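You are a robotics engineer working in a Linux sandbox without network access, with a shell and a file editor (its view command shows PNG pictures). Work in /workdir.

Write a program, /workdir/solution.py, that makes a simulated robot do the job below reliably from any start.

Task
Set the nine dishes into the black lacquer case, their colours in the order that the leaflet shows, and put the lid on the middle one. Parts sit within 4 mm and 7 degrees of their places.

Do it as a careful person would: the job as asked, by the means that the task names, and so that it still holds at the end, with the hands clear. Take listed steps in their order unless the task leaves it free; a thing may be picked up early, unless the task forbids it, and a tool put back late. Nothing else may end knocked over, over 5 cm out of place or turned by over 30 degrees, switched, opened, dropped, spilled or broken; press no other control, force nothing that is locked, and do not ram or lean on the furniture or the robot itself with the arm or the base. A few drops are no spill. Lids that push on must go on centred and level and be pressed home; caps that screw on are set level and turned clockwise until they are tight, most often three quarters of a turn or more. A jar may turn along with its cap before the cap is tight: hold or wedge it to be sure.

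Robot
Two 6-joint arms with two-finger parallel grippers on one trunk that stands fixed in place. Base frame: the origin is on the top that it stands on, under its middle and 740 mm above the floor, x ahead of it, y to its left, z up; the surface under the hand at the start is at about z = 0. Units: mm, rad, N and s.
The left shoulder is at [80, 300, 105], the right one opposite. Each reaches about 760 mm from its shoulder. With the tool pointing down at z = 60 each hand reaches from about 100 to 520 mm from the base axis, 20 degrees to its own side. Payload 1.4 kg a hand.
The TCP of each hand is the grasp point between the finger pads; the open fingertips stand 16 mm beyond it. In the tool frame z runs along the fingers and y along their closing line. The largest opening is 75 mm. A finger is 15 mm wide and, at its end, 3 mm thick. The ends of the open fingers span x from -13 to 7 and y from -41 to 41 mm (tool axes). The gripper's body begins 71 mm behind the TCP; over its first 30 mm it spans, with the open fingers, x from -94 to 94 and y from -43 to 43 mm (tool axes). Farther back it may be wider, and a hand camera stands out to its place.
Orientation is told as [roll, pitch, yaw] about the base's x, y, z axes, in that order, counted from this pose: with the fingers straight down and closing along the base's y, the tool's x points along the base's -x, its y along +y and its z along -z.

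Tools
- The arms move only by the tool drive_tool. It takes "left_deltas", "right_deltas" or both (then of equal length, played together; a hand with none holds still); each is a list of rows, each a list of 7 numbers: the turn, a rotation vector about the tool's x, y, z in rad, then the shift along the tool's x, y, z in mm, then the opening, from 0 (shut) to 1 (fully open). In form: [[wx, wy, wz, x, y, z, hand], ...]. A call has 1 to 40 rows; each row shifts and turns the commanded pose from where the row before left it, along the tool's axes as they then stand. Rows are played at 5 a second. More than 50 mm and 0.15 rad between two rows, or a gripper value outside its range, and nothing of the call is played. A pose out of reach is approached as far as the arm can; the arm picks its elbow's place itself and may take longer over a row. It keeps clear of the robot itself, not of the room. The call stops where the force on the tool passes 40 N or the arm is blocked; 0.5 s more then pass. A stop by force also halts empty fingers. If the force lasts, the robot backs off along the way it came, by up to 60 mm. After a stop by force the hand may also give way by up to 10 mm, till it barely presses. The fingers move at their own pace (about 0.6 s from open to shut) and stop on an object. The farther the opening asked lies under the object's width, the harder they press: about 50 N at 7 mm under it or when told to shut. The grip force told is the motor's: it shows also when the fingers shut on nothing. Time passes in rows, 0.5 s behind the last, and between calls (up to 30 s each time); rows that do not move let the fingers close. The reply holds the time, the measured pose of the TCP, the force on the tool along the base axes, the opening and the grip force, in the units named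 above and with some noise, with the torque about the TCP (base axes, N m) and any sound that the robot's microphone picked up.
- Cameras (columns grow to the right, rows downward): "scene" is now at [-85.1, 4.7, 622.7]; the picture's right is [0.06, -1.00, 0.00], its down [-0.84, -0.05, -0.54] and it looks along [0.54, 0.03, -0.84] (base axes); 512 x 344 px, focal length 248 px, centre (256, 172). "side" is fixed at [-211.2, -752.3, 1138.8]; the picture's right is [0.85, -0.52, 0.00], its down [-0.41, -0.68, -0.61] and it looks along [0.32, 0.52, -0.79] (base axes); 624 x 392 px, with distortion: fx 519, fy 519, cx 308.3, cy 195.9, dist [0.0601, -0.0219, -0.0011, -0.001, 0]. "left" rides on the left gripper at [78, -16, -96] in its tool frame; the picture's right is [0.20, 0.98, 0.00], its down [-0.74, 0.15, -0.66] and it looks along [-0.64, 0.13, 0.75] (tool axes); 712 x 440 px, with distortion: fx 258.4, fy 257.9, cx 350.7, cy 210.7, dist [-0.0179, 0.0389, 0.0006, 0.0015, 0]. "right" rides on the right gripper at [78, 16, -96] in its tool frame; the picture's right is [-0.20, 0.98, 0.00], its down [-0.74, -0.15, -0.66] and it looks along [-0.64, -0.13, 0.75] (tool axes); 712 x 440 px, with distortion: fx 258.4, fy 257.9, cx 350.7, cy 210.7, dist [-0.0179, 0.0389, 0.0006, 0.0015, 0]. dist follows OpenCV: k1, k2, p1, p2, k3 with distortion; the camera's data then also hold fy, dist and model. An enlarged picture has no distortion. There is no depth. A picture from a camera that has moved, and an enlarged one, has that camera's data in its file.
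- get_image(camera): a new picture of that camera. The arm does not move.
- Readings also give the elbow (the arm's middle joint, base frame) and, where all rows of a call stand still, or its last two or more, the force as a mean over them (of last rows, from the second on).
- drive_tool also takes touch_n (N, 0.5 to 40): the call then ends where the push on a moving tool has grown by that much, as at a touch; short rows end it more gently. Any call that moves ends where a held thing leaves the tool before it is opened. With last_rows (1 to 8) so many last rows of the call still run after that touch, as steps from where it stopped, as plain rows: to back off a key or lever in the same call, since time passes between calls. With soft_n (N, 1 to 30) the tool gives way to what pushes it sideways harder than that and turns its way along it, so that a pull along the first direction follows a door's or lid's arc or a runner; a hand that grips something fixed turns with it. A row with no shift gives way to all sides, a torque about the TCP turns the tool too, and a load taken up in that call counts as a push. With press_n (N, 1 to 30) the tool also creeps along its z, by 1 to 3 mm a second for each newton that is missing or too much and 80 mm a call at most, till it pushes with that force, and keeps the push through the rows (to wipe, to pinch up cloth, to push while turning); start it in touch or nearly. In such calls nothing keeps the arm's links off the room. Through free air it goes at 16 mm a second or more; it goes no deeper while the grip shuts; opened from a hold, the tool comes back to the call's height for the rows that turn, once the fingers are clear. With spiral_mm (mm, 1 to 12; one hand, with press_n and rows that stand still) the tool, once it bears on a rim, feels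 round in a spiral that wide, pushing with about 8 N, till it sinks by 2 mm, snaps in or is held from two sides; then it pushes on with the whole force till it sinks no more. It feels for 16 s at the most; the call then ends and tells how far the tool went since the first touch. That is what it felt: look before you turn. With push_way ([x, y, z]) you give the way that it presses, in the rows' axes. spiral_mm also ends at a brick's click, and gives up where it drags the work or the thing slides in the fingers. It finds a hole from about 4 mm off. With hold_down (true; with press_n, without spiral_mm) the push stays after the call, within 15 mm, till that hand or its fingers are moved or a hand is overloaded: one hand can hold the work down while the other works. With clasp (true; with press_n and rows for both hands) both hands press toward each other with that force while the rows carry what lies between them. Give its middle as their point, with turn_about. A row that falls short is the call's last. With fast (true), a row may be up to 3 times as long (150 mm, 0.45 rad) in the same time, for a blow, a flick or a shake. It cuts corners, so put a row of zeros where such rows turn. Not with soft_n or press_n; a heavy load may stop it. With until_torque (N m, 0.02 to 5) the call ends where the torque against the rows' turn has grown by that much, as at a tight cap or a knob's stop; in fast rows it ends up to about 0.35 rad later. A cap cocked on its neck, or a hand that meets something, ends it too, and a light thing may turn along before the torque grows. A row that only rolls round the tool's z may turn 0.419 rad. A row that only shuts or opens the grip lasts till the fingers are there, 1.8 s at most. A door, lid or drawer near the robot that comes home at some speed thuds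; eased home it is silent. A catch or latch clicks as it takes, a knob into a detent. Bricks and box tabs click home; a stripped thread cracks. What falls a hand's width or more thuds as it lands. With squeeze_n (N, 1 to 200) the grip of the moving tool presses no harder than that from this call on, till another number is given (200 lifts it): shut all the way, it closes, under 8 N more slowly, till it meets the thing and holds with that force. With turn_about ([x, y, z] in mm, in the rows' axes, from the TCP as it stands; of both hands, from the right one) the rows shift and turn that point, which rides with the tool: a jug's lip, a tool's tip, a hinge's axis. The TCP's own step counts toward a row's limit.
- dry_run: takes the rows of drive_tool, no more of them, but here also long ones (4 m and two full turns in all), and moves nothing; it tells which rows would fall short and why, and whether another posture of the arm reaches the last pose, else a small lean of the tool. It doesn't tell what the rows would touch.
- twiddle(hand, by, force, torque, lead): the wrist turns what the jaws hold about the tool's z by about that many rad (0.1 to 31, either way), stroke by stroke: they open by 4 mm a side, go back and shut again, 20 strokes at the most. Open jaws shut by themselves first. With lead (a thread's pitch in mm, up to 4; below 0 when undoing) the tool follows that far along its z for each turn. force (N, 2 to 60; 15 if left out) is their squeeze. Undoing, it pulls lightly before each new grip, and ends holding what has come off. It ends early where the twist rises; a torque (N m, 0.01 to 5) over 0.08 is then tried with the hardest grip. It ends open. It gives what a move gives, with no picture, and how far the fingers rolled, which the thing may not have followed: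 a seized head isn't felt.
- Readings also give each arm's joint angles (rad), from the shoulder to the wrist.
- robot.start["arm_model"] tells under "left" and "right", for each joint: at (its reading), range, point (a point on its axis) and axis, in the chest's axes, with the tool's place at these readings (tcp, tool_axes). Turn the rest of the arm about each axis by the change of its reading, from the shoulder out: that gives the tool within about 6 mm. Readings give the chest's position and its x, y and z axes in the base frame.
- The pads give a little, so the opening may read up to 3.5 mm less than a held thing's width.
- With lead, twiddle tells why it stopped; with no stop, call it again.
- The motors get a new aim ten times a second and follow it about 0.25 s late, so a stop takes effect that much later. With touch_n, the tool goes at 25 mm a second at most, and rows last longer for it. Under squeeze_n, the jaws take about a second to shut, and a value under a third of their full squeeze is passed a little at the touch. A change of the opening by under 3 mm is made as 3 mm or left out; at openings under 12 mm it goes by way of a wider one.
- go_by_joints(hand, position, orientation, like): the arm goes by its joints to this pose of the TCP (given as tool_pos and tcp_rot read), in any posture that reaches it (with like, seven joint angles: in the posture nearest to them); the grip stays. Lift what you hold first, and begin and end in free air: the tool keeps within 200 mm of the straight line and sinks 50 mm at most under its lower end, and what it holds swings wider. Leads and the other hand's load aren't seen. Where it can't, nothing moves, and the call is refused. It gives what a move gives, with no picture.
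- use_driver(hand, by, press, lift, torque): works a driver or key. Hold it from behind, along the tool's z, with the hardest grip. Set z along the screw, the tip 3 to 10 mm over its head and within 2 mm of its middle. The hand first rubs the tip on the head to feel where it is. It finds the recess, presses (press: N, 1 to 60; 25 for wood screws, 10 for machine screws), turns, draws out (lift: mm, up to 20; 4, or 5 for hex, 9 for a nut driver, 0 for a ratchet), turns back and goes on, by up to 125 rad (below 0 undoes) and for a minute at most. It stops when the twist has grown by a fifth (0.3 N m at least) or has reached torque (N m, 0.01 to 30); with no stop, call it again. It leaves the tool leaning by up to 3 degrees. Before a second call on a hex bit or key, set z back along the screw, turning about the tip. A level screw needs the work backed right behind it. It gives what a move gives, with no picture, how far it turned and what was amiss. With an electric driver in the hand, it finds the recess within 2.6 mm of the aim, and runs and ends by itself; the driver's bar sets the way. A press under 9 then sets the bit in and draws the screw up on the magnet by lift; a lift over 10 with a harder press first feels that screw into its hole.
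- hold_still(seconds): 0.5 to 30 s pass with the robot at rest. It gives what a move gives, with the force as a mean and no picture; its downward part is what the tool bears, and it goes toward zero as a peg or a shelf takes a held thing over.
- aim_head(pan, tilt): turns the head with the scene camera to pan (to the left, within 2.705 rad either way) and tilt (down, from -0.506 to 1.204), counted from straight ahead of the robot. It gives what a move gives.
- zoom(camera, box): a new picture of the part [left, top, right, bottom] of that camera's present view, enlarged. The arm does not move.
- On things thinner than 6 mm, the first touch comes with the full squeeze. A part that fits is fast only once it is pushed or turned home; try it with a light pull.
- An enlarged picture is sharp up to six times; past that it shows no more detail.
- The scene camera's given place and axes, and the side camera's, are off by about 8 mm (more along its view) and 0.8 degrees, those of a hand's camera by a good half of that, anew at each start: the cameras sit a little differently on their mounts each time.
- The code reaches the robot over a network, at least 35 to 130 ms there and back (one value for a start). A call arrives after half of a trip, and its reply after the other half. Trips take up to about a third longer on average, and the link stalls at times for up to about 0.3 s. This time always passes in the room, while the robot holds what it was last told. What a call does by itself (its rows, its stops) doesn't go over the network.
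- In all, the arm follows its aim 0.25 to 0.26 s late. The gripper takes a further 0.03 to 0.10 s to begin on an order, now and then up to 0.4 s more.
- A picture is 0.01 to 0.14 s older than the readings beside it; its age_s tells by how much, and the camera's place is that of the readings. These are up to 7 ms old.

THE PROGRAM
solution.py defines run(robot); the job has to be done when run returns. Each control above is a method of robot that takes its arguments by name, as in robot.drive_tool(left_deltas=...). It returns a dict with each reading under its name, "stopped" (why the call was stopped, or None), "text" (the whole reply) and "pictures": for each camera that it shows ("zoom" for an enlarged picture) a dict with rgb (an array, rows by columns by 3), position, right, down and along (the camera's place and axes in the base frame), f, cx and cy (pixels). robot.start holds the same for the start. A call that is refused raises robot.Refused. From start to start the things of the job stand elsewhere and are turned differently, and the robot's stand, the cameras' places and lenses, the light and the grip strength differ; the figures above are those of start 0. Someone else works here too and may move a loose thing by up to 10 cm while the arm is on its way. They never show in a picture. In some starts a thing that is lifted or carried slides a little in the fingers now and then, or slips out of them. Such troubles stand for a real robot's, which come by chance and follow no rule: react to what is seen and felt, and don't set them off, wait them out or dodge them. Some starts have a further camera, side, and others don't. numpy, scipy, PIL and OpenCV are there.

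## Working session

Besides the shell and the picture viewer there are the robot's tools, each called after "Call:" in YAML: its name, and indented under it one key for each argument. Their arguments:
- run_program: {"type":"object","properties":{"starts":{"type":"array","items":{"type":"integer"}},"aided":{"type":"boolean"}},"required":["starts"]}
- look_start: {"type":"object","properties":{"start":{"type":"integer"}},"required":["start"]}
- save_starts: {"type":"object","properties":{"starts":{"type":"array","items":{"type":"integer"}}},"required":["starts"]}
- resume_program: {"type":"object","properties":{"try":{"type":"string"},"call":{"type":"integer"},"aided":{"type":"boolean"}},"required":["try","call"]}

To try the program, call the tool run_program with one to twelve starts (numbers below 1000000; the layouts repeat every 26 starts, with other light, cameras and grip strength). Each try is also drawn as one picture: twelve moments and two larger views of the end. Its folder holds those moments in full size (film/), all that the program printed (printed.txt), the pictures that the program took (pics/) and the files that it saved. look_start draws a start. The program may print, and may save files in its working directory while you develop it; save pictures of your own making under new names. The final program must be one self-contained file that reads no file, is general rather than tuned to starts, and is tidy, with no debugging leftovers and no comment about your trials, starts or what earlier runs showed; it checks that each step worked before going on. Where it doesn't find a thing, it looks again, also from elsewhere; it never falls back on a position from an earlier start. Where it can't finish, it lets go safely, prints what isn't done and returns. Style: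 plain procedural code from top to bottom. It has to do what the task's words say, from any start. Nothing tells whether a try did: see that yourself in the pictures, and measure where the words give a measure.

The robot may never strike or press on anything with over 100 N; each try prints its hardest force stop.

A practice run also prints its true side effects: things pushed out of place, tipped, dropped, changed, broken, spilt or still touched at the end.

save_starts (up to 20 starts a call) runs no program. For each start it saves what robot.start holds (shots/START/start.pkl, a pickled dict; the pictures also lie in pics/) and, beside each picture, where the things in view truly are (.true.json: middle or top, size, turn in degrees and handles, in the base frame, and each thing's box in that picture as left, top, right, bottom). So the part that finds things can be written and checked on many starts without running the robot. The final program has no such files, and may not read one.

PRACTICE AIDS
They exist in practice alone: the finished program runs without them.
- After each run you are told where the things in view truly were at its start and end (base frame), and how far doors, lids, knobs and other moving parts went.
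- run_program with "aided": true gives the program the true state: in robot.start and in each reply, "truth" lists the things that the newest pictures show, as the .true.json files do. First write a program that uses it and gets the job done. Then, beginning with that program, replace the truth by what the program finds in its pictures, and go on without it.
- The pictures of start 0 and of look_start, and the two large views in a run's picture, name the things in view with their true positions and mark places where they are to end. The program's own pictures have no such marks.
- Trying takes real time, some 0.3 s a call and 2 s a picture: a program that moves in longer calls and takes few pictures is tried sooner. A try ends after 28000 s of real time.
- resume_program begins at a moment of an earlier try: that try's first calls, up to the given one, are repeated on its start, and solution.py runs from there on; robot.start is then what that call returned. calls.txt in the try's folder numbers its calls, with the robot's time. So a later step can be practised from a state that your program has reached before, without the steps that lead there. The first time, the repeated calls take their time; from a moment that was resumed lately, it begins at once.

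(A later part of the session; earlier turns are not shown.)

```bash
cd /workdir && ls && wc -l src/* && cat src/a_head.py src/b_shapes.py src/c_vision.py
```

```text
D.pkl
FIX.pkl
V.pkl
build.sh
bundle.py
bundle2.py
cal.py
cal2.py
dev.py
devlog.py
exp2.py
exp3.py
exp4.py
exp5.py
exp6.py
exp7.py
fing.py
geo.py
kin.py
lay.py
m1.png
m2.png
m3.png
mkD.py
mont.py
pics
plotlay.py
runs
shots
show.py
solution.py
src
src_old1
start0
t1.py
t10.py
t11.py
t12.py
t13.py
t14.py
t15.py
t16.py
t17.py
t18.py
t19.py
t2.py
t20.py
t21.py
t22.py
t23.py
t24.py
t25.py
t26.py
t27.py
t28.py
t29.py
t3.py
t4.py
t5.py
t6.py
t7.py
t8.py
t9.py
   74 src/a_head.py
  157 src/b_shapes.py
  209 src/c_vision.py
   79 src/d_kin.py
  158 src/e_motion.py
  117 src/f_search.py
   71 src/g_plan.py
  186 src/h_handling.py
 1051 total
"""Set nine dishes into the lacquer case as the leaflet shows, and put the lid on the middle one.

Poses are 4 x 4 matrices, lengths are in mm and angles in rad. A thing's own frame stands on the
middle of its underside; a ring dish's y axis points at its narrow end.
"""
import cv2
import numpy as np
from scipy.ndimage import gaussian_filter1d, maximum_filter
from scipy.optimize import linear_sum_assignment
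from scipy.spatial import ConvexHull
from scipy.spatial.transform import Rotation

UP = np.array([0.0, 0.0, 1.0])
EIGHTH = np.pi / 4


# ---------------------------------------------------------------- poses

def turn(vector):
    """The rotation matrix of a rotation vector."""
    return cv2.Rodrigues(np.asarray(vector, float))[0]


def turn_of(matrix):
    """The rotation vector of a rotation matrix or pose."""
    return Rotation.from_matrix(matrix[:3, :3]).as_rotvec()


def frame(place=(0, 0, 0), axes=None):
    pose = np.eye(4)
    pose[:3, 3] = place
    if axes is not None:
        pose[:3, :3] = axes
    return pose


def upright(place, yaw):
    return frame(place, turn([0, 0, yaw]))


def inverse(pose):
    return frame(-pose[:3, :3].T @ pose[:3, 3], pose[:3, :3].T)


def carry(pose, points):
    return np.asarray(points) @ pose[:3, :3].T + pose[:3, 3]


def nudged(pose, step):
    """The pose after a shift and a turn along its own axes."""
    return pose @ frame(step[:3], turn(step[3:]))


def step_between(start, end):
    change = inverse(start) @ end
    return np.r_[change[:3, 3], turn_of(change)]


def yaw_of(pose):
    return np.arctan2(pose[1, 0] - pose[0, 1], pose[0, 0] + pose[1, 1])


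def lean_of(pose):
    return np.arccos(np.clip(pose[2, 2], -1, 1))


def wrapped(angle, period=2 * np.pi):
    return (angle + period / 2) % period - period / 2


def unit(vector):
    return vector / (np.linalg.norm(vector, axis=-1, keepdims=True) + 1e-12)


# ---------------------------------------------------------------- the shapes of the things

DISH_OUTLINE = np.array([[-41.05, -28.8], [41.05, -28.8], [17.2, 28.8], [-17.2, 28.8]])
DISH_HEIGHT, DISH_WALL, DISH_TAPER = 35.9, 2.8, 2.5
BOWL_RADIUS, BOWL_HEIGHT, BOWL_WALL, BOWL_TAPER = 41.9, 48.0, 2.8, 2.4
CASE_RADIUS, CASE_HEIGHT, CASE_WALL, CASE_FLOOR = 107.6, 18.0, 4.6, 6.0
RIB_ENDS, RIB_HEIGHT, RIB_WIDTH = (53.0, 106.0), 9.0, 2.7
RING_RADIUS = 74.0
LID_RADIUS, LID_PLUG, LID_TOP, LID_HEIGHT, KNOB_RADIUS = 41.6, 7.0, 12.0, 32.0, 8.0
PAGE_SIZE, PAGE_SLOPE, LEAFLET_DEPTH = np.array([420.0, 297.0]), np.pi / 3, 193.0
PLATE_BACK, PLATE_FRONT, PLATE_SIDE = 25.0, 93.0, 200.0
INLAY = np.array([[14.3, 0], [25.3, -5.2], [34.7, 0], [25.3, 5.2]])
FINGER = {"toe": [6, 0, 16], "tip": [5.9, 2.8, 16], "knee": [6.1, 7.5, -11.1], "shoulder": [6.2, 25.7, -55],
          "heel": [-6.5, 0, 15.9], "back": [-45.2, 0, -36.2], "root": [6, 0, -66], "hip": [-58, 25, -55]}


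def octagon(apothem):
    angles = EIGHTH * (np.arange(8) + 0.5)
    return apothem / np.cos(EIGHTH / 2) * np.c_[np.cos(angles), np.sin(angles)]


def at_height(outline, z):
    return np.c_[outline, np.full(len(outline), z)]


def sides_of(outline):
    """The ends and the outward normal of each side of a level, anticlockwise outline."""
    return [(a, b, unit(np.cross(b - a, UP))) for a, b in zip(outline, np.roll(outline, -1, 0))]


def inset(outline, by):
    normals = np.array([normal[:2] for _, _, normal in sides_of(at_height(outline, 0))])
    both = normals + np.roll(normals, 1, 0)
    return outline - by * both / (both * normals).sum(1, keepdims=True)


def prism(outline, low, high):
    return np.r_[at_height(outline, low), at_height(outline, high)]


def planes_of(points):
    return np.unique(ConvexHull(points).equations.round(6), axis=0)


def blocks_at(shape, pose):
    return [planes @ inverse(pose) for planes in shape["blocks"]]


def edge(a, b, across, face=UP, width=0.0, light=0, weight=1.0, piece=11.0):
    """An edge cut into pieces. It borders the face that lies across from it and looks along face.

    With a width it is the middle of a band of red lacquer; else light tells whether the face is
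    lighter (1) or darker (-1) than what lies beside it.
    """
    count = max(1, round(np.linalg.norm(b - a) / piece))
    return [{"a": a + (b - a) * (k + 0.1) / count, "b": a + (b - a) * (k + 0.9) / count, "across": across,
             "face": face, "width": width, "light": light, "weight": weight} for k in range(count)]


def shape_of(pieces, solids, hull):
    """Edges to fit, blocks that hide edges, and the corners of the hull."""
    return {"edges": {key: np.array([piece[key] for piece in pieces], float) for key in pieces[0]},
            "blocks": [planes_of(solid) for solid in solids], "hull": hull}


def dish_shape(outline, height, wall, taper):
    """A dish with this outline at its rim; its foot is narrower by the taper all round."""
    rim, foot = at_height(outline, height), at_height(inset(outline, taper), 0)
    pieces = []
    for a, b, out in sides_of(at_height(inset(outline, wall / 2), height)):
        pieces += edge(a + 2 * unit(b - a), b - 2 * unit(b - a), -out, width=wall)
    for (a, b, out), (above_a, above_b, _) in zip(sides_of(foot), sides_of(rim)):
        face = unit(out - UP * taper / height)
        pieces += edge(a, b, UP, face, weight=0.5)
        pieces += edge(a, above_a, unit(b - a), face, weight=0.35)
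        pieces += edge(b, above_b, unit(a - b), face, weight=0.35)
    solid = np.r_[at_height(inset(outline, taper + 0.4), 0.4), at_height(inset(outline, 0.4), height - 0.4)]
    return shape_of(pieces, [solid], np.r_[foot, rim])


def case_shape():
    pieces, walls = [], []
    for a, b, out in sides_of(at_height(octagon(CASE_RADIUS), CASE_HEIGHT)):
        pieces += edge(a, b, -out, light=-1, weight=0.7)
        pieces += edge(a - CASE_WALL * out, b - CASE_WALL * out, out, weight=0.2)
        top = np.array([a - 0.4 * out, b - 0.4 * out, a - 4 * out, b - 4 * out])
        walls.append(prism(top[:, :2], 0, CASE_HEIGHT - 0.4))
    for along in unit(at_height(octagon(1), 0)):
        inner, outer = (along * radius + UP * RIB_HEIGHT for radius in RIB_ENDS)
        pieces += edge(inner, outer, np.cross(UP, along), width=RIB_WIDTH)
    return shape_of(pieces, walls, prism(octagon(CASE_RADIUS), 0, CASE_HEIGHT))


def lid_shape():
    pieces = []
    for a, b, out in sides_of(at_height(octagon(LID_RADIUS), LID_TOP)):
        pieces += edge(a, b, -out, light=-1)
    for index in range(8):
        for a, b, out in sides_of(carry(upright([0, 0, 0], index * EIGHTH), at_height(INLAY, LID_TOP))):
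            pieces += edge(a, b, -out, light=1, weight=0.6)
    knob = prism(octagon(KNOB_RADIUS + 1), LID_TOP, LID_HEIGHT)
    return shape_of(pieces, [knob], prism(octagon(LID_RADIUS), 0, LID_TOP))


def page_shape():
    """The leaflet's page, lying in its own x-y plane with its top towards y."""
    outline = at_height(PAGE_SIZE * [[-0.5, 0], [0.5, 0], [0.5, 1], [-0.5, 1]], 0)
    return shape_of([piece for a, b, out in sides_of(outline) for piece in edge(a, b, -out, light=1, piece=30.0)], [], outline)


def plates_shape():
    """The inner ends of the two dark plates that the arms stand on, in the base frame."""
    pieces, corners = [], []
    for sign in (-1, 1):
        back, front = (np.array([x, sign * PLATE_SIDE, 3]) for x in (PLATE_BACK, PLATE_FRONT))
        ahead, outward = np.array([1.0, 0, 0]), np.array([0.0, sign, 0])
        pieces += edge(back + 6 * ahead, front - 6 * ahead, outward, light=-1)
        pieces += edge(back + 6 * outward, back + 70 * outward, ahead, light=-1)
        pieces += edge(front + 6 * outward, front + 70 * outward, -ahead, light=-1)
        corners += [back, front]
    return shape_of(pieces, [], np.array(corners))


def finger_corners(sign, opening):
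    """The corners of one finger in the tool frame."""
    return {name: np.array([x, sign * (y + opening / 2), z]) for name, (x, y, z) in FINGER.items()}


def fingers_shape(opening):
    """Both fingers as the hand's camera sees them."""
    pieces, solids = [], []
    for sign in (-1, 1):
        at = finger_corners(sign, opening)
        inward, ahead = np.array([0, -sign, 0]), np.array([1.0, 0, 0])
        pieces += edge(at["tip"], at["knee"], inward, ahead, piece=5.0)
        pieces += edge(at["knee"], at["shoulder"], inward, ahead, weight=0.5)
        pieces += edge(at["heel"], at["back"], ahead, inward, weight=0.5)
        pieces += edge(at["toe"], at["heel"], -UP, inward, piece=4.0)
        pieces += edge(at["toe"], at["tip"], -UP, ahead, weight=2.0)
        solids += [np.array(list(at.values()))]
    return shape_of(pieces, [], np.concatenate(solids)) | {"solids": solids}


def joined(members):
    """One shape made of several, each given with its pose."""
    edges = {key: np.concatenate([carry(pose, shape["edges"][key]) if key in "ab" else
                                  shape["edges"][key] @ pose[:3, :3].T if key in ("across", "face") else
                                  shape["edges"][key] for shape, pose in members]) for key in members[0][0]["edges"]}
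    return {"edges": edges, "blocks": [block for shape, pose in members for block in blocks_at(shape, pose)],
            "hull": np.concatenate([carry(pose, shape["hull"]) for shape, pose in members])}


SHAPES = {"ring": dish_shape(DISH_OUTLINE, DISH_HEIGHT, DISH_WALL, DISH_TAPER), "case": case_shape(),
          "bowl": dish_shape(octagon(BOWL_RADIUS), BOWL_HEIGHT, BOWL_WALL, BOWL_TAPER), "lid": lid_shape(),
          "page": page_shape(), "plates": plates_shape()}


# ---------------------------------------------------------------- fitting shapes to pictures

RIM_TONE = np.array([139.0, 82.0, 64.0])
EDGE_NOISE = 0.45


def view_of(picture, pose=None):
    """A picture made ready for fitting; pose is where its camera is believed to be."""
    if pose is None:
        axes = np.c_[picture["right"], picture["down"], picture["along"]]
        pose = frame(picture["position"], Rotation.from_matrix(axes).as_matrix())
    rgb = picture["rgb"].astype(np.float32)
    gain = np.clip(170 / np.percentile(rgb[::4, ::4, 0], 90), 0.8, 1.8)
    return {"pose": pose, "tone": 16 * np.sqrt(gain * rgb + 2), "rgb": rgb,
            "focal": np.array([picture["f"], picture.get("fy", picture["f"])]),
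            "centre": np.array([picture["cx"], picture["cy"]]) - 0.5,
            "dist": picture.get("dist", np.zeros(5)), "blocks": []}


def project(view, points):
    """The pixels of points of the base frame; those behind the camera land far outside."""
    local = carry(inverse(view["pose"]), points)
    x, y = np.moveaxis(np.clip(local[..., :2] / np.maximum(local[..., 2:], 1), -3, 3), -1, 0)
    k1, k2, p1, p2, k3 = view["dist"]
    r = x * x + y * y
    grow = 1 + r * (k1 + r * (k2 + r * k3))
    flat = np.stack([x * grow + 2 * p1 * x * y + p2 * (r + 2 * x * x),
                     y * grow + 2 * p2 * x * y + p1 * (r + 2 * y * y)], -1)
    return view["centre"] + view["focal"] * flat


def point_under(view, pixel, height):
    """Where the ray of a pixel meets the level plane at that height."""
    ray = view["pose"][:3, :3] @ np.r_[(np.asarray(pixel) - view["centre"]) / view["focal"], 1]
    return view["pose"][:3, 3] + ray * (height - view["pose"][2, 3]) / ray[2]


def in_picture(view, pixels, border=2):
    rows, columns = view["rgb"].shape[:2]
    return np.all((pixels > border) & (pixels < [columns - 1 - border, rows - 1 - border]), -1)


def sample(image, pixels):
    grid = pixels.reshape(len(pixels), -1, 2).astype(np.float32)
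    found = cv2.remap(image, grid, None, cv2.INTER_LINEAR, borderMode=cv2.BORDER_REPLICATE)
    return found.reshape(pixels.shape[:-1] + image.shape[2:])


def hidden(eye, points, blocks):
    """Which points lie behind or within one of the convex blocks, each given by its planes."""
    covered = np.zeros(len(points), bool)
    for planes in blocks:
        at_eye = planes[:, :3] @ eye + planes[:, 3]
        rate = (points - eye) @ planes[:, :3].T
        crossing = -at_eye / np.where(np.abs(rate) < 1e-9, 1e-9, rate)
        enters = np.where(rate < 0, crossing, 0).max(1)
        leaves = np.where(rate >= 0, crossing, 1).min(1)
        covered |= enters < leaves
    return covered


def visible_edges(view, shape, pose):
    """The pieces of a shape's edges that the camera can see."""
    edges, eye = shape["edges"], view["pose"][:3, 3]
    blocks = view["blocks"] + blocks_at(shape, pose)
    seen = np.ones(len(edges["a"]), bool)
    for end in "ab":
        points = carry(pose, edges[end])
        seen &= in_picture(view, project(view, points)) & ~hidden(eye, points, blocks)
    towards = unit(carry(inverse(pose), eye) - edges["a"])
    seen &= (towards * edges["face"]).sum(1) > 0.2
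    seen &= np.abs((towards * unit(edges["b"] - edges["a"])).sum(1)) < 0.95
    return {key: value[seen] for key, value in edges.items()}


def likeness(tone):
    """How much a tone looks like red lacquer that faces up, from 0 to 1."""
    r, g, b = np.moveaxis(tone - RIM_TONE, -1, 0)
    light = (r + g + b) / 3
    return np.exp(-0.5 * ((light / np.where(light < 0, 19, 32)) ** 2
                          + ((r - g + 0.6 * np.maximum(light, 0)) / 16) ** 2 + ((g - b) / 12) ** 2))


def edge_profiles(view, edges, pose, reach, spacing):
    """How well the picture answers each piece of edge at offsets across it, up to reach pixels."""
    middle = (edges["a"] + edges["b"]) / 2
    a, b, m, aside = (project(view, carry(pose, points))
                      for points in (edges["a"], edges["b"], middle, middle + edges["across"]))
    normal = unit(b - a)[:, ::-1] * [1, -1]
    scale = ((aside - m) * normal).sum(1)
    normal *= np.where(scale < 0, -1, 1)[:, None]
    half = np.abs(scale) * edges["width"] / 2
    half = np.where(half > 0, np.maximum(half, 1.0), 0)
    count = int((reach + half.max() + 4) / spacing)
    offsets = np.arange(-count, count + 1) * spacing
    line = m[:, None] + (b - a)[:, None] * np.linspace(-0.5, 0.5, 9)[:, None]
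    tone = sample(view["tone"], line[:, None] + (normal[:, None] * offsets[:, None])[:, :, None]).mean(2)
    slope = gaussian_filter1d(tone, 0.7 / spacing, axis=1, order=1) / spacing
    steep = np.linalg.norm(slope, axis=2)
    sharp = steep / (steep + 7)
    like = likeness(tone)

    def shifted(values, by):
        index = np.clip(np.arange(len(offsets)) + np.round(by / spacing)[:, None], 0, len(offsets) - 1)
        return np.take_along_axis(values, index.astype(int), 1)

    core = np.maximum(half - 1.3, 0)
    within = sum(shifted(like, core * share) for share in (-1, -0.5, 0, 0.5, 1)) / 5
    rough = sum(shifted(sharp, np.maximum(half - 2.2, 0) * share) for share in (-1, 0, 1)) / 3
    outer, inner = (shifted(sharp, side * half) * (1 - 0.5 * shifted(like, side * (half + 1.8))) for side in (-1, 1))
    band = (0.15 + 0.85 * within) * (outer + inner + 2 * np.sqrt(outer * inner)) / 4
    band *= np.where(half[:, None] > 2.2, 1 - 0.6 * rough, 0.9) * 1.5
    rise = slope.sum(2) / (np.sqrt(3) * steep + 1e-6) * edges["light"][:, None]
    step = sharp * np.where(edges["light"][:, None] == 0, 1, np.clip(0.5 + rise, 0.15, 1))
    answer = np.where(half[:, None] > 0, band, step)
    answer *= in_picture(view, m[:, None] + normal[:, None] * offsets[:, None], 0)
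    centre = carry(pose, middle)
    motion = np.concatenate([np.broadcast_to(np.eye(3), (len(m), 3, 3)), np.cross(np.eye(3), middle[:, None])], 1)
    moved = project(view, centre[:, None] + 1e-3 * motion @ pose[:3, :3].T)
    jacobian = ((moved - m[:, None]) * normal[:, None]).sum(2) / 1e-3
    return {"offsets": offsets, "answer": answer, "steep": steep, "half": half, "jacobian": jacobian}


def search_step(view, shape, pose, prior, spread, share):
    """The best step from pose that many starts find; they are drawn from a share of the spread."""
    edges = visible_edges(view, shape, pose)
    if len(edges["a"]) < 6:
        return np.zeros(6)
    probe = edge_profiles(view, edges, pose, 1, 1.0)["jacobian"] * spread
    reach = float(np.clip(2.5 * share * np.median(np.linalg.norm(probe, axis=1)), 4, 60))
    spacing = 0.5 if reach < 14 else 1.0
    found = edge_profiles(view, edges, pose, reach, spacing)
    offsets, jacobian = found["offsets"], found["jacobian"] * spread
    answer = (found["answer"] ** 2 * edges["weight"][:, None]).astype(np.float32)
    home = step_between(pose, prior) / spread
    pieces = np.arange(len(answer))

    def look_up(table, steps):
        index = np.round((steps @ jacobian.T - offsets[0]) / spacing).astype(int)
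        return table[pieces, np.clip(index, 0, len(offsets) - 1)]

    def worth(table, steps):
        return look_up(table, steps).sum(1) - 0.06 * ((steps - home) ** 2).sum(1)

    steps = np.random.default_rng(0).normal(size=(4000, 6)) * share
    steps[0] = 0
    widths = [width for width in (6.0, 3.5, 2.0, 1.2) if width < reach / 2.5]
    kept = np.zeros((0, 6))
    for width in widths:
        span = int(2.5 * width / spacing)
        near = np.lib.stride_tricks.sliding_window_view(np.pad(answer, ((0, 0), (span, span))), 2 * span + 1, 1)
        near = near * np.exp(-0.5 * (np.arange(-span, span + 1) * spacing / width) ** 2).astype(np.float32)
        pull, target = near.max(2), offsets + (near.argmax(2) - span) * spacing
        kept = np.r_[kept, steps[np.argsort(-worth(pull, steps))[:40]]]
        for _ in range(3):
            weight = look_up(pull, kept) / width ** 2
            normal = (weight[:, None] * jacobian.T) @ jacobian + 0.12 * np.eye(6)
            right = (weight * look_up(target, kept)) @ jacobian + 0.12 * home
            kept = np.linalg.solve(normal, right[..., None])[..., 0]
    return kept[np.argmax(worth(pull, kept))] * spread


def edge_misses(view, edges, pose, window):
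    """For each edge near its expected place: the jacobian, how far off it lies and how clear it is."""
    found = edge_profiles(view, edges, pose, window + 1, 0.25)
    offsets, steep, half = found["offsets"], found["steep"], found["half"]
    peak = (steep >= np.roll(steep, 1, 1)) & (steep > np.roll(steep, -1, 1))
    fit = np.where(np.abs(offsets) <= window, found["answer"], 0).max(1)
    pieces = np.arange(len(half))
    misses, weights = [], []
    for side in (-1, 1):
        away = offsets - side * half[:, None]
        merit = np.sqrt(steep) * peak * np.exp(-0.5 * (away / window) ** 2) * (np.abs(away) < 1.5 * window)
        best = np.clip(merit.argmax(1), 1, len(offsets) - 2)
        before, top, after = (steep[pieces, best + shift] for shift in (-1, 0, 1))
        misses.append(away[pieces, best] + 0.25 * np.clip((before - after) / (2 * (before + after) - 4 * top - 1e-6), -1, 1))
        weights.append((merit.max(1) > 0) * (top / (top + 6)) ** 2 * np.clip(fit / 0.35, 0, 1) * edges["weight"]
                       * np.where(half > 0, 1, 0.5))
    return np.tile(found["jacobian"], (2, 1)), np.concatenate(misses), np.concatenate(weights), fit


def spread_of(shift, lean, yaw=None, rise=None):
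    """How far a pose may be off along and about its own axes."""
    return np.array([shift, shift, rise or shift, lean, lean, yaw or lean], float)


def locate(view, shape, prior, spread):
    """Fit a shape to a picture, from a prior pose that may be off by about the spread.

    Gives the pose, the share of the edges in view that the picture bears out, and the pose's covariance.
    """
    pose = prior
    for share in (1.0, 0.4, 0.15):
        pose = nudged(pose, search_step(view, shape, pose, prior, spread, share))
    for window in (1.8, 1.3, 1.0):
        edges = visible_edges(view, shape, pose)
        if len(edges["a"]) < 6:
            return prior, 0.0, np.diag(spread ** 2)
        jacobian, misses, weights, fit = edge_misses(view, edges, pose, window)
        step, home = np.zeros(6), step_between(pose, prior)
        for _ in range(6):
            weight = weights / (1 + ((misses - jacobian @ step) / (0.4 * window)) ** 2) / EDGE_NOISE ** 2
            normal = (jacobian.T * weight) @ jacobian + np.diag(spread ** -2.0)
            step = np.linalg.solve(normal, jacobian.T @ (weight * misses) + home / spread ** 2)
        pose = nudged(pose, step)
    quality = (np.clip(fit / 0.5, 0, 1) * edges["weight"]).sum() / (edges["weight"].sum() + 2)
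    return pose, quality, np.linalg.inv(normal)
```

```bash
cd /workdir && cat src/d_kin.py src/e_motion.py
```

```text
# ---------------------------------------------------------------- the arms' geometry

JOINTS = [0, 1, 3, 4, 5, 6]
DOWN = np.diag([-1.0, 1.0, -1.0])


def chain_of(start, side):
    """An arm's joints as lines of the base frame, and its tool's pose, at one set of readings."""
    model = start["arm_model"][side]
    chest = np.array(start["chest position"], float)
    axes = unit(np.array(model["axis"], float)[JOINTS])
    points = np.array(model["point"], float)[JOINTS] + chest
    twists = np.zeros((6, 4, 4))
    twists[:, :3, :3] = np.cross(np.eye(3), axes[:, None])
    twists[:, :3, 3] = np.cross(points, axes)
    tool_axes = Rotation.from_matrix(np.array(model["tool_axes"]).T).as_matrix()
    return {"at": np.array(model["at"])[JOINTS], "range": np.array(model["range"])[JOINTS], "axes": axes,
            "points": points, "twists": twists, "tool": frame(np.array(model["tcp"]) + chest, tool_axes)}


def links_at(chain, joints):
    """How far each link has moved at these joint angles, which may come as a stack."""
    moved, links = np.eye(4), []
    for twist, angle in zip(chain["twists"], np.moveaxis(joints - chain["at"], -1, 0)[..., None, None]):
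        moved = moved @ (np.eye(4) + np.sin(angle) * twist + (1 - np.cos(angle)) * (twist @ twist))
        links.append(moved)
    return np.stack(links, -3)


def tool_at(chain, joints):
    return links_at(chain, joints)[..., -1, :, :] @ chain["tool"]


def jacobian_at(chain, joints):
    """The tool's pose, and its shift and turn in the base frame for a turn of each joint."""
    links = links_at(chain, joints)
    tool = links[..., -1, :, :] @ chain["tool"]
    axes = (links[..., :3, :3] @ chain["axes"][..., None])[..., 0]
    points = (links[..., :3, :3] @ chain["points"][..., None])[..., 0] + links[..., :3, 3]
    columns = np.concatenate([np.cross(axes, tool[..., None, :3, 3] - points), axes], -1)
    return tool, np.swapaxes(columns, -1, -2)


def joints_for(chain, poses):
    """The joint angles that put the tool at each pose; not numbers where it is out of reach."""
    wrist = poses[..., :3, 3] - 44 * poses[..., :3, 0] - 166 * poses[..., :3, 2] - chain["points"][0]
    bearing = np.arctan2(wrist[..., 1], wrist[..., 0])
    yaw = np.arctan2(-poses[..., 0, 1], poses[..., 1, 1])
    joints = np.zeros(bearing.shape + (6,)) + [0, 0.7, 1.4, 1.0, np.pi / 2, 0]
    joints[..., 0] = bearing * np.sign(chain["axes"][0, 2])
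    joints[..., 5] = wrapped(yaw - bearing) * np.sign(chain["axes"][5, 2])
    lever = np.array([1, 1, 1, 200, 200, 200])
    for _ in range(16):
        tool, jacobian = jacobian_at(chain, joints)
        twist = np.cross(tool[..., :3, :3], poses[..., :3, :3], axis=-2).sum(-1) / 2
        miss = np.concatenate([poses[..., :3, 3] - tool[..., :3, 3], twist], -1) * lever
        if np.abs(miss).max() < 0.01:
            break
        rows = np.swapaxes(jacobian, -1, -2) * lever
        step = np.linalg.solve(rows @ np.swapaxes(rows, -1, -2) + 20 * np.eye(6), rows @ miss[..., None])[..., 0]
        joints += step / np.maximum(1, np.abs(step).max(-1, keepdims=True) / 0.4)
    return np.where(np.abs(miss).max(-1, keepdims=True) < 0.1, joints, np.nan)


def leeway(chain, joints):
    """How far the joints stay from the ends of their ranges."""
    room = np.minimum(joints - chain["range"][:, 0], chain["range"][:, 1] - joints).min(-1)
    return np.nan_to_num(room, nan=-1.0)


def pointing_down(place, yaw, tilt=0.0):
    """A tool pose with the fingers down; a tilt leans the hand towards its camera."""
    return frame(place, turn([0, 0, yaw]) @ DOWN @ turn([0, -tilt, 0]))


def read_pose(reply, side):
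    return frame(reply[side + "_tool_pos"], Rotation.from_euler("xyz", reply[side + "_tcp_rot"]).as_matrix() @ DOWN)


# ---------------------------------------------------------------- moving the arms

FRICTION = np.array([0.005, 0.017, 0.009, 0.010, 0.011, 0.007])
INNER_RADIUS = 260.0
HAND_CORNERS = np.array([[x, y, z] for x in (-94, -47, 0, 47, 94) for y in (-43, 43) for z in (-71, -101)]
                        + [[105, y, z] for y in (-40, 40) for z in (-85, -125)]
                        + [[x, y, -200] for x in (-50, 80) for y in (-45, 45)], float)


def arm_of(robot, side):
    """All that is kept about an arm. Its errors are six joint offsets and a shift of its foot."""
    chain, pose = chain_of(robot.start, side), read_pose(robot.start, side)
    joints = joints_for(chain, pose)
    return {"robot": robot, "side": side, "chain": chain, "joints": joints, "aim": joints, "sent": pose,
            "lead": np.array([-FRICTION, FRICTION]), "hand": 1.0, "opening": robot.start[side + "_opening"],
            "errors": np.zeros(9), "doubt": np.diag(np.r_[0.02, 0.02, 0.02, 0.04, 0.04, 0.05, 7, 7, 2] ** 2),
            "mount": inverse(pose) @ view_of(robot.start["pictures"][side])["pose"], "held": None, "grip": None,
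            "adrift": False, "obstacles": []}


def tool_of(arm, joints=None, errors=None):
    """Where the tool truly is at these readings, as far as the arm's errors are known."""
    errors = arm["errors"] if errors is None else errors
    return frame(errors[6:]) @ tool_at(arm["chain"], (arm["joints"] if joints is None else joints) + errors[:6])


def readings_for(arm, poses):
    return joints_for(arm["chain"], frame(-arm["errors"][6:]) @ poses) - arm["errors"][:6]


def learn_errors(arm, seen, known):
    """Refine the arm's errors from a thing that its camera has seen at another pose than is known."""
    in_tool = inverse(tool_of(arm)) @ seen
    effect = np.array([step_between(seen, tool_of(arm, errors=arm["errors"] + change) @ in_tool)
                       for change in 1e-4 * np.eye(9)]).T / 1e-4
    miss = step_between(seen, known)
    spread = effect @ arm["doubt"] @ effect.T + np.diag(np.r_[2.5, 2.5, 2.5, 0.02, 0.02, 0.015] ** 2)
    if miss @ np.linalg.solve(spread, miss) < 30:
        gain = arm["doubt"] @ effect.T @ np.linalg.inv(spread)
        arm["errors"] = arm["errors"] + gain @ miss
        arm["doubt"] = arm["doubt"] - gain @ effect @ arm["doubt"]
    return tool_of(arm) @ in_tool


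def clearance(arm, tools):
    """How far the hand keeps from the tall things round it, at each of these tool poses."""
    corners = HAND_CORNERS @ np.swapaxes(tools[..., :3, :3], -1, -2) + tools[..., None, :3, 3]
    gaps = [(corners @ planes[:, :3].T + planes[:, 3]).max(-1).min(-1) for planes in arm["obstacles"]]
    return np.min(gaps + [np.full(tools.shape[:-2], 100.0)], 0)


def take_readings(arm, reply):
    arm["joints"] = joints_for(arm["chain"], read_pose(reply, arm["side"]))
    arm["opening"] = reply[arm["side"] + "_opening"]


def send(arm, aims, **options):
    """Drive through these joint aims; tells whether all of them were played."""
    rows = []
    for pose in tool_at(arm["chain"], np.array(aims)):
        step = step_between(arm["sent"], pose)
        rows.append([*step[3:].tolist(), *step[:3].tolist(), arm["hand"]])
        arm["sent"] = pose
    arm["aim"] = aims[-1]
    for first in range(0, len(rows), 40):
        reply = arm["robot"].drive_tool(**{arm["side"] + "_deltas": rows[first:first + 40]}, **options)
        take_readings(arm, reply)
        if reply["stopped"]:
            arm["aim"], arm["sent"], arm["adrift"] = arm["joints"], read_pose(reply, arm["side"]), True
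            return False
    return True


def regain_aim(arm):
    """After a stop the commanded pose is not known; a small move by the joints sets it anew."""
    pose = tool_at(arm["chain"], arm["joints"])
    angles = Rotation.from_matrix(pose[:3, :3] @ DOWN).as_euler("xyz")
    try:
        reply = arm["robot"].go_by_joints(hand=arm["side"], position=pose[:3, 3].tolist(), orientation=angles.tolist(),
                                          like=np.insert(arm["joints"], 2, 0).tolist())
    except arm["robot"].Refused:
        return
    arm["aim"], arm["sent"], arm["adrift"] = arm["joints"], pose, bool(reply["stopped"])
    take_readings(arm, reply)


def follow(arm, path, free=True):
    """Take the joints along a path. Each is aimed ahead by the lead that its friction asks for."""
    aims, aim, last, way = [], arm["aim"], arm["joints"], np.zeros(6, int)
    moved = np.zeros(6, bool)
    for joints in path:
        moving = np.abs(joints - last) > 0.0015
        way = np.where(moving, joints > last, way)
        last = np.where(moving, joints, last)
        moved |= moving
        aim = np.where(moved, joints + arm["lead"][way, np.arange(6)], aim)
        aims.append(np.clip(aim, *arm["chain"]["range"].T))
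    played = send(arm, aims)
    if played and free:
        arm["lead"][way, np.arange(6)] += 0.4 * moved * np.clip(path[-1] - arm["joints"], -0.008, 0.008)
    return played


def eased(length, pace):
    """The shares of a way at which its rows end, with a soft start and stop."""
    count = int(1.5 * length / pace) + 2
    share = np.arange(1, count + 1) / count
    return share * share * (3 - 2 * share)


def glide(arm, goal, pace=8.0, free=True):
    """Move the tool along a straight line, by at most pace mm a row."""
    start = tool_of(arm)
    step = step_between(start, goal)
    shares = eased(max(np.linalg.norm(step[:3]), 200 * np.linalg.norm(step[3:])), pace)
    path = readings_for(arm, np.array([nudged(start, step * share) for share in shares]))
    return leeway(arm["chain"], path).min() > -0.02 and follow(arm, path, free)


def way_across(arm, start, goal, shares):
    """Tool poses from start to goal: straight, but round the arm's foot and within the wrist's range."""
    foot = arm["chain"]["points"][0, :2]
    ends = np.array([start[:2, 3], goal[:2, 3]]) - foot
    bearings, radii = np.arctan2(ends[:, 1], ends[:, 0]), np.linalg.norm(ends, axis=1)
    yaws = bearings + wrapped(np.array([yaw_of(pose[:3, :3] @ DOWN) for pose in (start, goal)]) - bearings)
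    first, last = (turn([0, 0, -yaw]) @ pose[:3, :3] for yaw, pose in zip(yaws, (start, goal)))
    lean = turn_of(last @ first.T)
    poses = []
    for share in shares:
        bearing, radius, roll, height = (a + (b - a) * share for a, b in
                                         (bearings, radii, yaws - bearings, (start[2, 3], goal[2, 3])))
        sweep = bearings[1] - bearings[0] + 1e-9
        chord = radii.prod() * np.sin(sweep) / (radii[0] * np.sin(sweep * share) + radii[1] * np.sin(sweep * (1 - share)))
        radius = max(min(radius, chord), min(radius, INNER_RADIUS)) if abs(sweep) < 3 else radius
        place = np.r_[foot + radius * np.array([np.cos(bearing), np.sin(bearing)]), height]
        poses.append(frame(place, turn([0, 0, bearing + roll]) @ turn(lean * share) @ first))
    return np.array(poses)


def swing(arm, goal):
    """Move the raised tool across to another raised pose."""
    start = tool_of(arm)
    rough = np.r_[[start], way_across(arm, start, goal, np.arange(1, 13) / 12)]
    steps = np.array([step_between(a, b) for a, b in zip(rough, rough[1:])])
    length = 12 * max(np.linalg.norm(steps[:, :3], axis=1).max(), 300 * np.linalg.norm(steps[:, 3:], axis=1).max())
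    path = readings_for(arm, way_across(arm, start, goal, eased(length, 24.0 if arm["held"] else 34.0)))
    return leeway(arm["chain"], path).min() > -0.05 and follow(arm, path)


def set_fingers(arm, opening, squeeze=None):
    arm["hand"] = float(np.clip(opening / 75, 0, 1))
    send(arm, [arm["aim"]] * 5, **({"squeeze_n": squeeze} if squeeze else {}))


def raised(pose, by):
    return frame([0, 0, by]) @ pose
```

```bash
cd /workdir && cat src/f_search.py src/g_plan.py
```

```text
# ---------------------------------------------------------------- finding things anywhere in a picture

PLAN_STEP, PLAN_REACH = 1.25, 300.0
FOOD_HEIGHT = 22.0


def plan_of(view, centre, height):
    """The picture as seen from straight above on a level plane: slopes along x and y, and lacquer nearby."""
    steps = np.arange(-PLAN_REACH, PLAN_REACH, PLAN_STEP)
    points = np.stack(np.meshgrid(centre[0] + steps, centre[1] + steps, [height], indexing="ij"), -1)[:, :, 0]
    pixels = project(view, points)
    tone = sample(view["tone"], pixels)
    smooth = cv2.GaussianBlur(tone, (0, 0), 0.7) * np.where(in_picture(view, pixels), 1, np.nan).astype(np.float32)[..., None]
    return *np.nan_to_num(np.gradient(smooth, axis=(0, 1))), maximum_filter(likeness(tone), 3)


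def edge_map(plan, direction, band, light):
    """Where the plan shows an edge that faces in this direction, on a grid of half its fineness."""
    along_x, along_y, lacquer = plan
    across = along_x * np.float32(np.cos(direction)) + along_y * np.float32(np.sin(direction))
    lengthwise = along_y * np.float32(np.cos(direction)) - along_x * np.float32(np.sin(direction))
    steep = light * across.sum(2) if light else np.abs(across).sum(2)
    steep = np.maximum(steep - 1.5 * np.abs(lengthwise).sum(2), 0)
    answer = steep / (steep + 14) * (lacquer if band else 1)
    return cv2.blur(cv2.dilate(answer.astype(np.float32), np.ones((4, 4))), (3, 3))[::2, ::2]


def likely_poses(view, shape, centre, period, count):
    """The upright poses round a centre, at its height, in which a shape's level edges fit best."""
    edges = shape["edges"]
    middles = (edges["a"] + edges["b"]) / 2
    level = np.flatnonzero((edges["face"][:, 2] > 0.9) & (edges["weight"] > 0.5))
    plans = {height: plan_of(view, centre, centre[2] + height) for height in np.unique(middles[level, 2].round())}
    yaws, size, margin = np.arange(0, period - 0.01, EIGHTH / 6), round(PLAN_REACH / PLAN_STEP), 50
    maps, scores = {}, np.zeros((len(yaws), size, size), np.float32)
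    for score, yaw in zip(scores, yaws):
        shifts = margin + np.round(carry(upright([0, 0, 0], yaw), middles) / (2 * PLAN_STEP)).astype(int)
        for piece in level:
            across, light = edges["across"][piece], edges["light"][piece]
            sector = round((np.arctan2(across[1], across[0]) + yaw) / (EIGHTH / 3)) % (24 if light else 12)
            key = (middles[piece, 2].round(), sector, edges["width"][piece] > 0, light)
            if key not in maps:
                maps[key] = np.pad(edge_map(plans[key[0]], sector * EIGHTH / 3, *key[2:]), margin)
            score += maps[key][shifts[piece, 0]:, shifts[piece, 1]:][:size, :size] / len(level)
    peaks = np.argwhere((scores == maximum_filter(scores, (min(7, len(yaws)), 13, 13), mode="wrap")) & (scores > 0.15))
    peaks = peaks[np.argsort(-scores[tuple(peaks.T)])[:count]]
    return [upright(centre + np.r_[2 * PLAN_STEP * peak[1:] - PLAN_REACH, 0], yaws[peak[0]]) for peak in peaks]


def slid_to(view, pose, height):
    """The pose, slid along the line of sight to a height; a far thing's size tells its distance poorly."""
    ray = pose[:3, 3] - view["pose"][:3, 3]
    return frame(ray * (height - pose[2, 3]) / ray[2]) @ pose


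def tint_of(rgb):
    """A colour as redness, yellowness and lightness."""
    r, g, b = np.log(np.asarray(rgb) + 12)
    return np.array([r - g, 0.7 * (g - b), (0.4 * r + 0.5 * g + 0.1 * b) / 2])


def food_tint(view, kind, pose):
    """The colour of what shows inside a dish, or of the lid's top."""
    inside = {"ring": inset(DISH_OUTLINE, 7), "bowl": octagon(28), "lid": octagon(38)}[kind]
    grid = np.stack(np.meshgrid(*[np.arange(-40, 41, 2.0)] * 2, [0]), -1).reshape(-1, 3)
    rim = SHAPES[kind]["hull"][:, 2].max()
    food = grid + UP * min(rim, FOOD_HEIGHT)
    eye = carry(inverse(pose), view["pose"][:3, 3])
    opening = food + (eye - food) * (rim - food[0, 2]) / (eye[2] - food[0, 2])
    shows = ~hidden(view["pose"][:3, 3], carry(pose, food), view["blocks"]) & in_picture(view, project(view, carry(pose, food)))
    for a, _, out in sides_of(at_height(inside, 0)):
        shows &= ((food - a) @ out < 0) & ((opening - a) @ out < 2)
    if shows.sum() < 12:
        return None
    return tint_of(np.median(sample(view["rgb"], project(view, carry(pose, food[shows])))[:, None].reshape(-1, 3), 0))


def page_at(x, y, yaw):
    return upright([x, y, 6], yaw - np.pi / 2) @ frame(axes=turn([PAGE_SLOPE, 0, 0]))


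def find_page(view):
    """The pose of the leaflet's page, a pale rectangle that leans back; None if it does not show."""
    edges = SHAPES["page"]["edges"]
    points = (edges["a"] + edges["b"])[:, None] / 2 + edges["across"][:, None] * [[9], [-9]]
    places = np.stack(np.meshgrid(np.arange(300, 700, 10.0), np.arange(-400, 401, 10.0), [0]), -1).reshape(-1, 1, 1, 3)
    guesses = []
    for yaw in np.arange(-0.5, 0.51, 0.05):
        pale = sample(view["tone"][..., 2], project(view, carry(page_at(0, 0, yaw), points) + places))
        contrast = np.clip(pale[..., 0] - pale[..., 1], -20, 30).mean(1)
        guesses.append((contrast.max(), *places[contrast.argmax(), 0, 0, :2], yaw))
    pose, quality, _ = locate(view, SHAPES["page"], page_at(*max(guesses)[1:]), spread_of(7, 0.02))
    return pose if quality > 0.7 else None


def figure_on(view, page):
    """The middle and the half width of the last large figure on the page, which shows the case from above."""
    across, along = np.meshgrid(np.arange(-200, 200.0), np.arange(4, 92.0))
    pale = sample(view["tone"][..., 2], project(view, carry(page, np.stack([across, along, 0 * across], -1))))
    ink = cv2.morphologyEx(np.uint8(pale < 0.85 * np.percentile(pale, 70)), cv2.MORPH_CLOSE, np.ones((3, 3)))
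    outlines = cv2.findContours(ink, cv2.RETR_LIST, cv2.CHAIN_APPROX_SIMPLE)[0]
    solid = np.zeros_like(ink)
    for outline in outlines:
        if cv2.contourArea(outline) < 500:
            cv2.fillPoly(solid, [outline], 1)
    solid = cv2.morphologyEx(solid | ink, cv2.MORPH_OPEN, cv2.getStructuringElement(cv2.MORPH_ELLIPSE, (21, 21)))
    _, _, stats, middles = cv2.connectedComponentsWithStats(solid)
    figures = [(x - 200, y + 4, np.sqrt(area / 3.31)) for (x, y), area in zip(middles[1:], stats[1:, 4]) if 2000 < area < 8000]
    return max(figures, default=None)


def figure_tints(view, page, figure):
    """The colours of the figure's eight fields, from the near one round to the right."""
    patch = np.stack(np.meshgrid(np.linspace(-16, 16, 13), np.linspace(-14, 14, 11), [0]), -1).reshape(-1, 3)
    fields = np.array([carry(place_of(index), patch) * [1, 1, 0] for index in range(8)]) * figure[2] / CASE_RADIUS
    colours = sample(view["rgb"], project(view, carry(page, fields + [*figure[:2], 0])))
    return np.array([tint_of(colour) for colour in colours.mean(1)])
# ---------------------------------------------------------------- choosing an arm and a grip

TILTS = np.repeat([0.0, 0.15, 0.3, 0.45], 2)
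TIP_HEIGHTS = {"ring": 17.0, "bowl": 39.5, "lid": 17.0}
CARRY_HEIGHT = 72.0


def grip_on(kind, yaw, tilt):
    """The tool's pose in a part's frame: across a ring dish's ends, on the bowl's wall or on the lid's knob."""
    tool = pointing_down([0, 0, 0], yaw, tilt)
    tips = UP * (TIP_HEIGHTS[kind] + 6 * np.sin(tilt))
    if kind == "bowl":
        tips[1] += BOWL_RADIUS - BOWL_WALL / 2
    else:
        tips += unit(tool[:3, 0] * [1, 1, 0]) * (3.5 - 10 * np.tan(tilt))
    return frame(tips - 16 * tool[:3, 2]) @ tool


def grips_on(kind):
    return np.array([grip_on(kind, np.pi * index, tilt) for index, tilt in enumerate(TILTS)])


def place_of(index):
    """Where a part belongs in the case: the ring from the near side round to the right, the bowl, the lid."""
    if index < 8:
        return upright([0, 0, CASE_FLOOR], index * EIGHTH) @ frame([0, -RING_RADIUS, 0])
    return frame([0, 0, CASE_FLOOR + (BOWL_HEIGHT - LID_PLUG) * (index == 9)])


def twins(kind, pose):
    """All the poses in which a thing looks and fits the same."""
    return np.array([pose @ upright([0, 0, 0], index * EIGHTH) for index in range(1 if kind == "ring" else 8)])


def comfort(arm, kind, poses):
    """For each pose of a part and each grip, how well the arm can take or set it there; under 0 if it cannot."""
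    low = poses[:, None] @ grips_on(kind)
    high = low.copy()
    high[..., 2, 3] += np.maximum(CARRY_HEIGHT - poses[:, None, 2, 3], 30)
    tools = np.array([low, high])
    room = np.minimum(leeway(arm["chain"], readings_for(arm, tools)) - 0.07, (clearance(arm, tools) - 12) / 150).min(0)
    return np.where(room > 0, np.minimum(room, 0.2) + 0.01 * room + 0.2 * (0.5 - TILTS), -1)


def best_move(world, part, starts, goals):
    """The best arm and grip to carry a part from one of its start poses to one of the goals, or None."""
    best = None
    for arm in world["arms"]:
        here, there = comfort(arm, part["kind"], starts), comfort(arm, part["kind"], goals)
        for index, worth in enumerate(np.minimum(here.max(0), there.max(0))):
            merit = worth - 0.1 * part["failed"].count((arm["side"], index))
            if worth > 0 and (best is None or merit > best["merit"]):
                best = {"merit": merit, "arm": arm, "index": index, "grip": grips_on(part["kind"])[index],
                        "start": starts[here[:, index].argmax()], "goal": goals[there[:, index].argmax()]}
    return best


def relay_move(world, part, goals, spots):
    """A move to a free spot from which the part can be taken anew and brought to its goal, or None."""
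    kind = part["kind"]
    onward = [comfort(arm, kind, goals).max(0) for arm in world["arms"]]
    for spot in spots:
        poses = np.array([upright(spot, yaw) for yaw in np.arange(16) * EIGHTH / 2])
        worth = np.max([np.minimum(comfort(arm, kind, poses), later).max(1) for arm, later in zip(world["arms"], onward)], 0)
        if worth.max() > 0.15:
            move = best_move(world, part, twins(kind, part["pose"]), poses[worth > 0.15])
            if move is not None:
                return move
    return None
```

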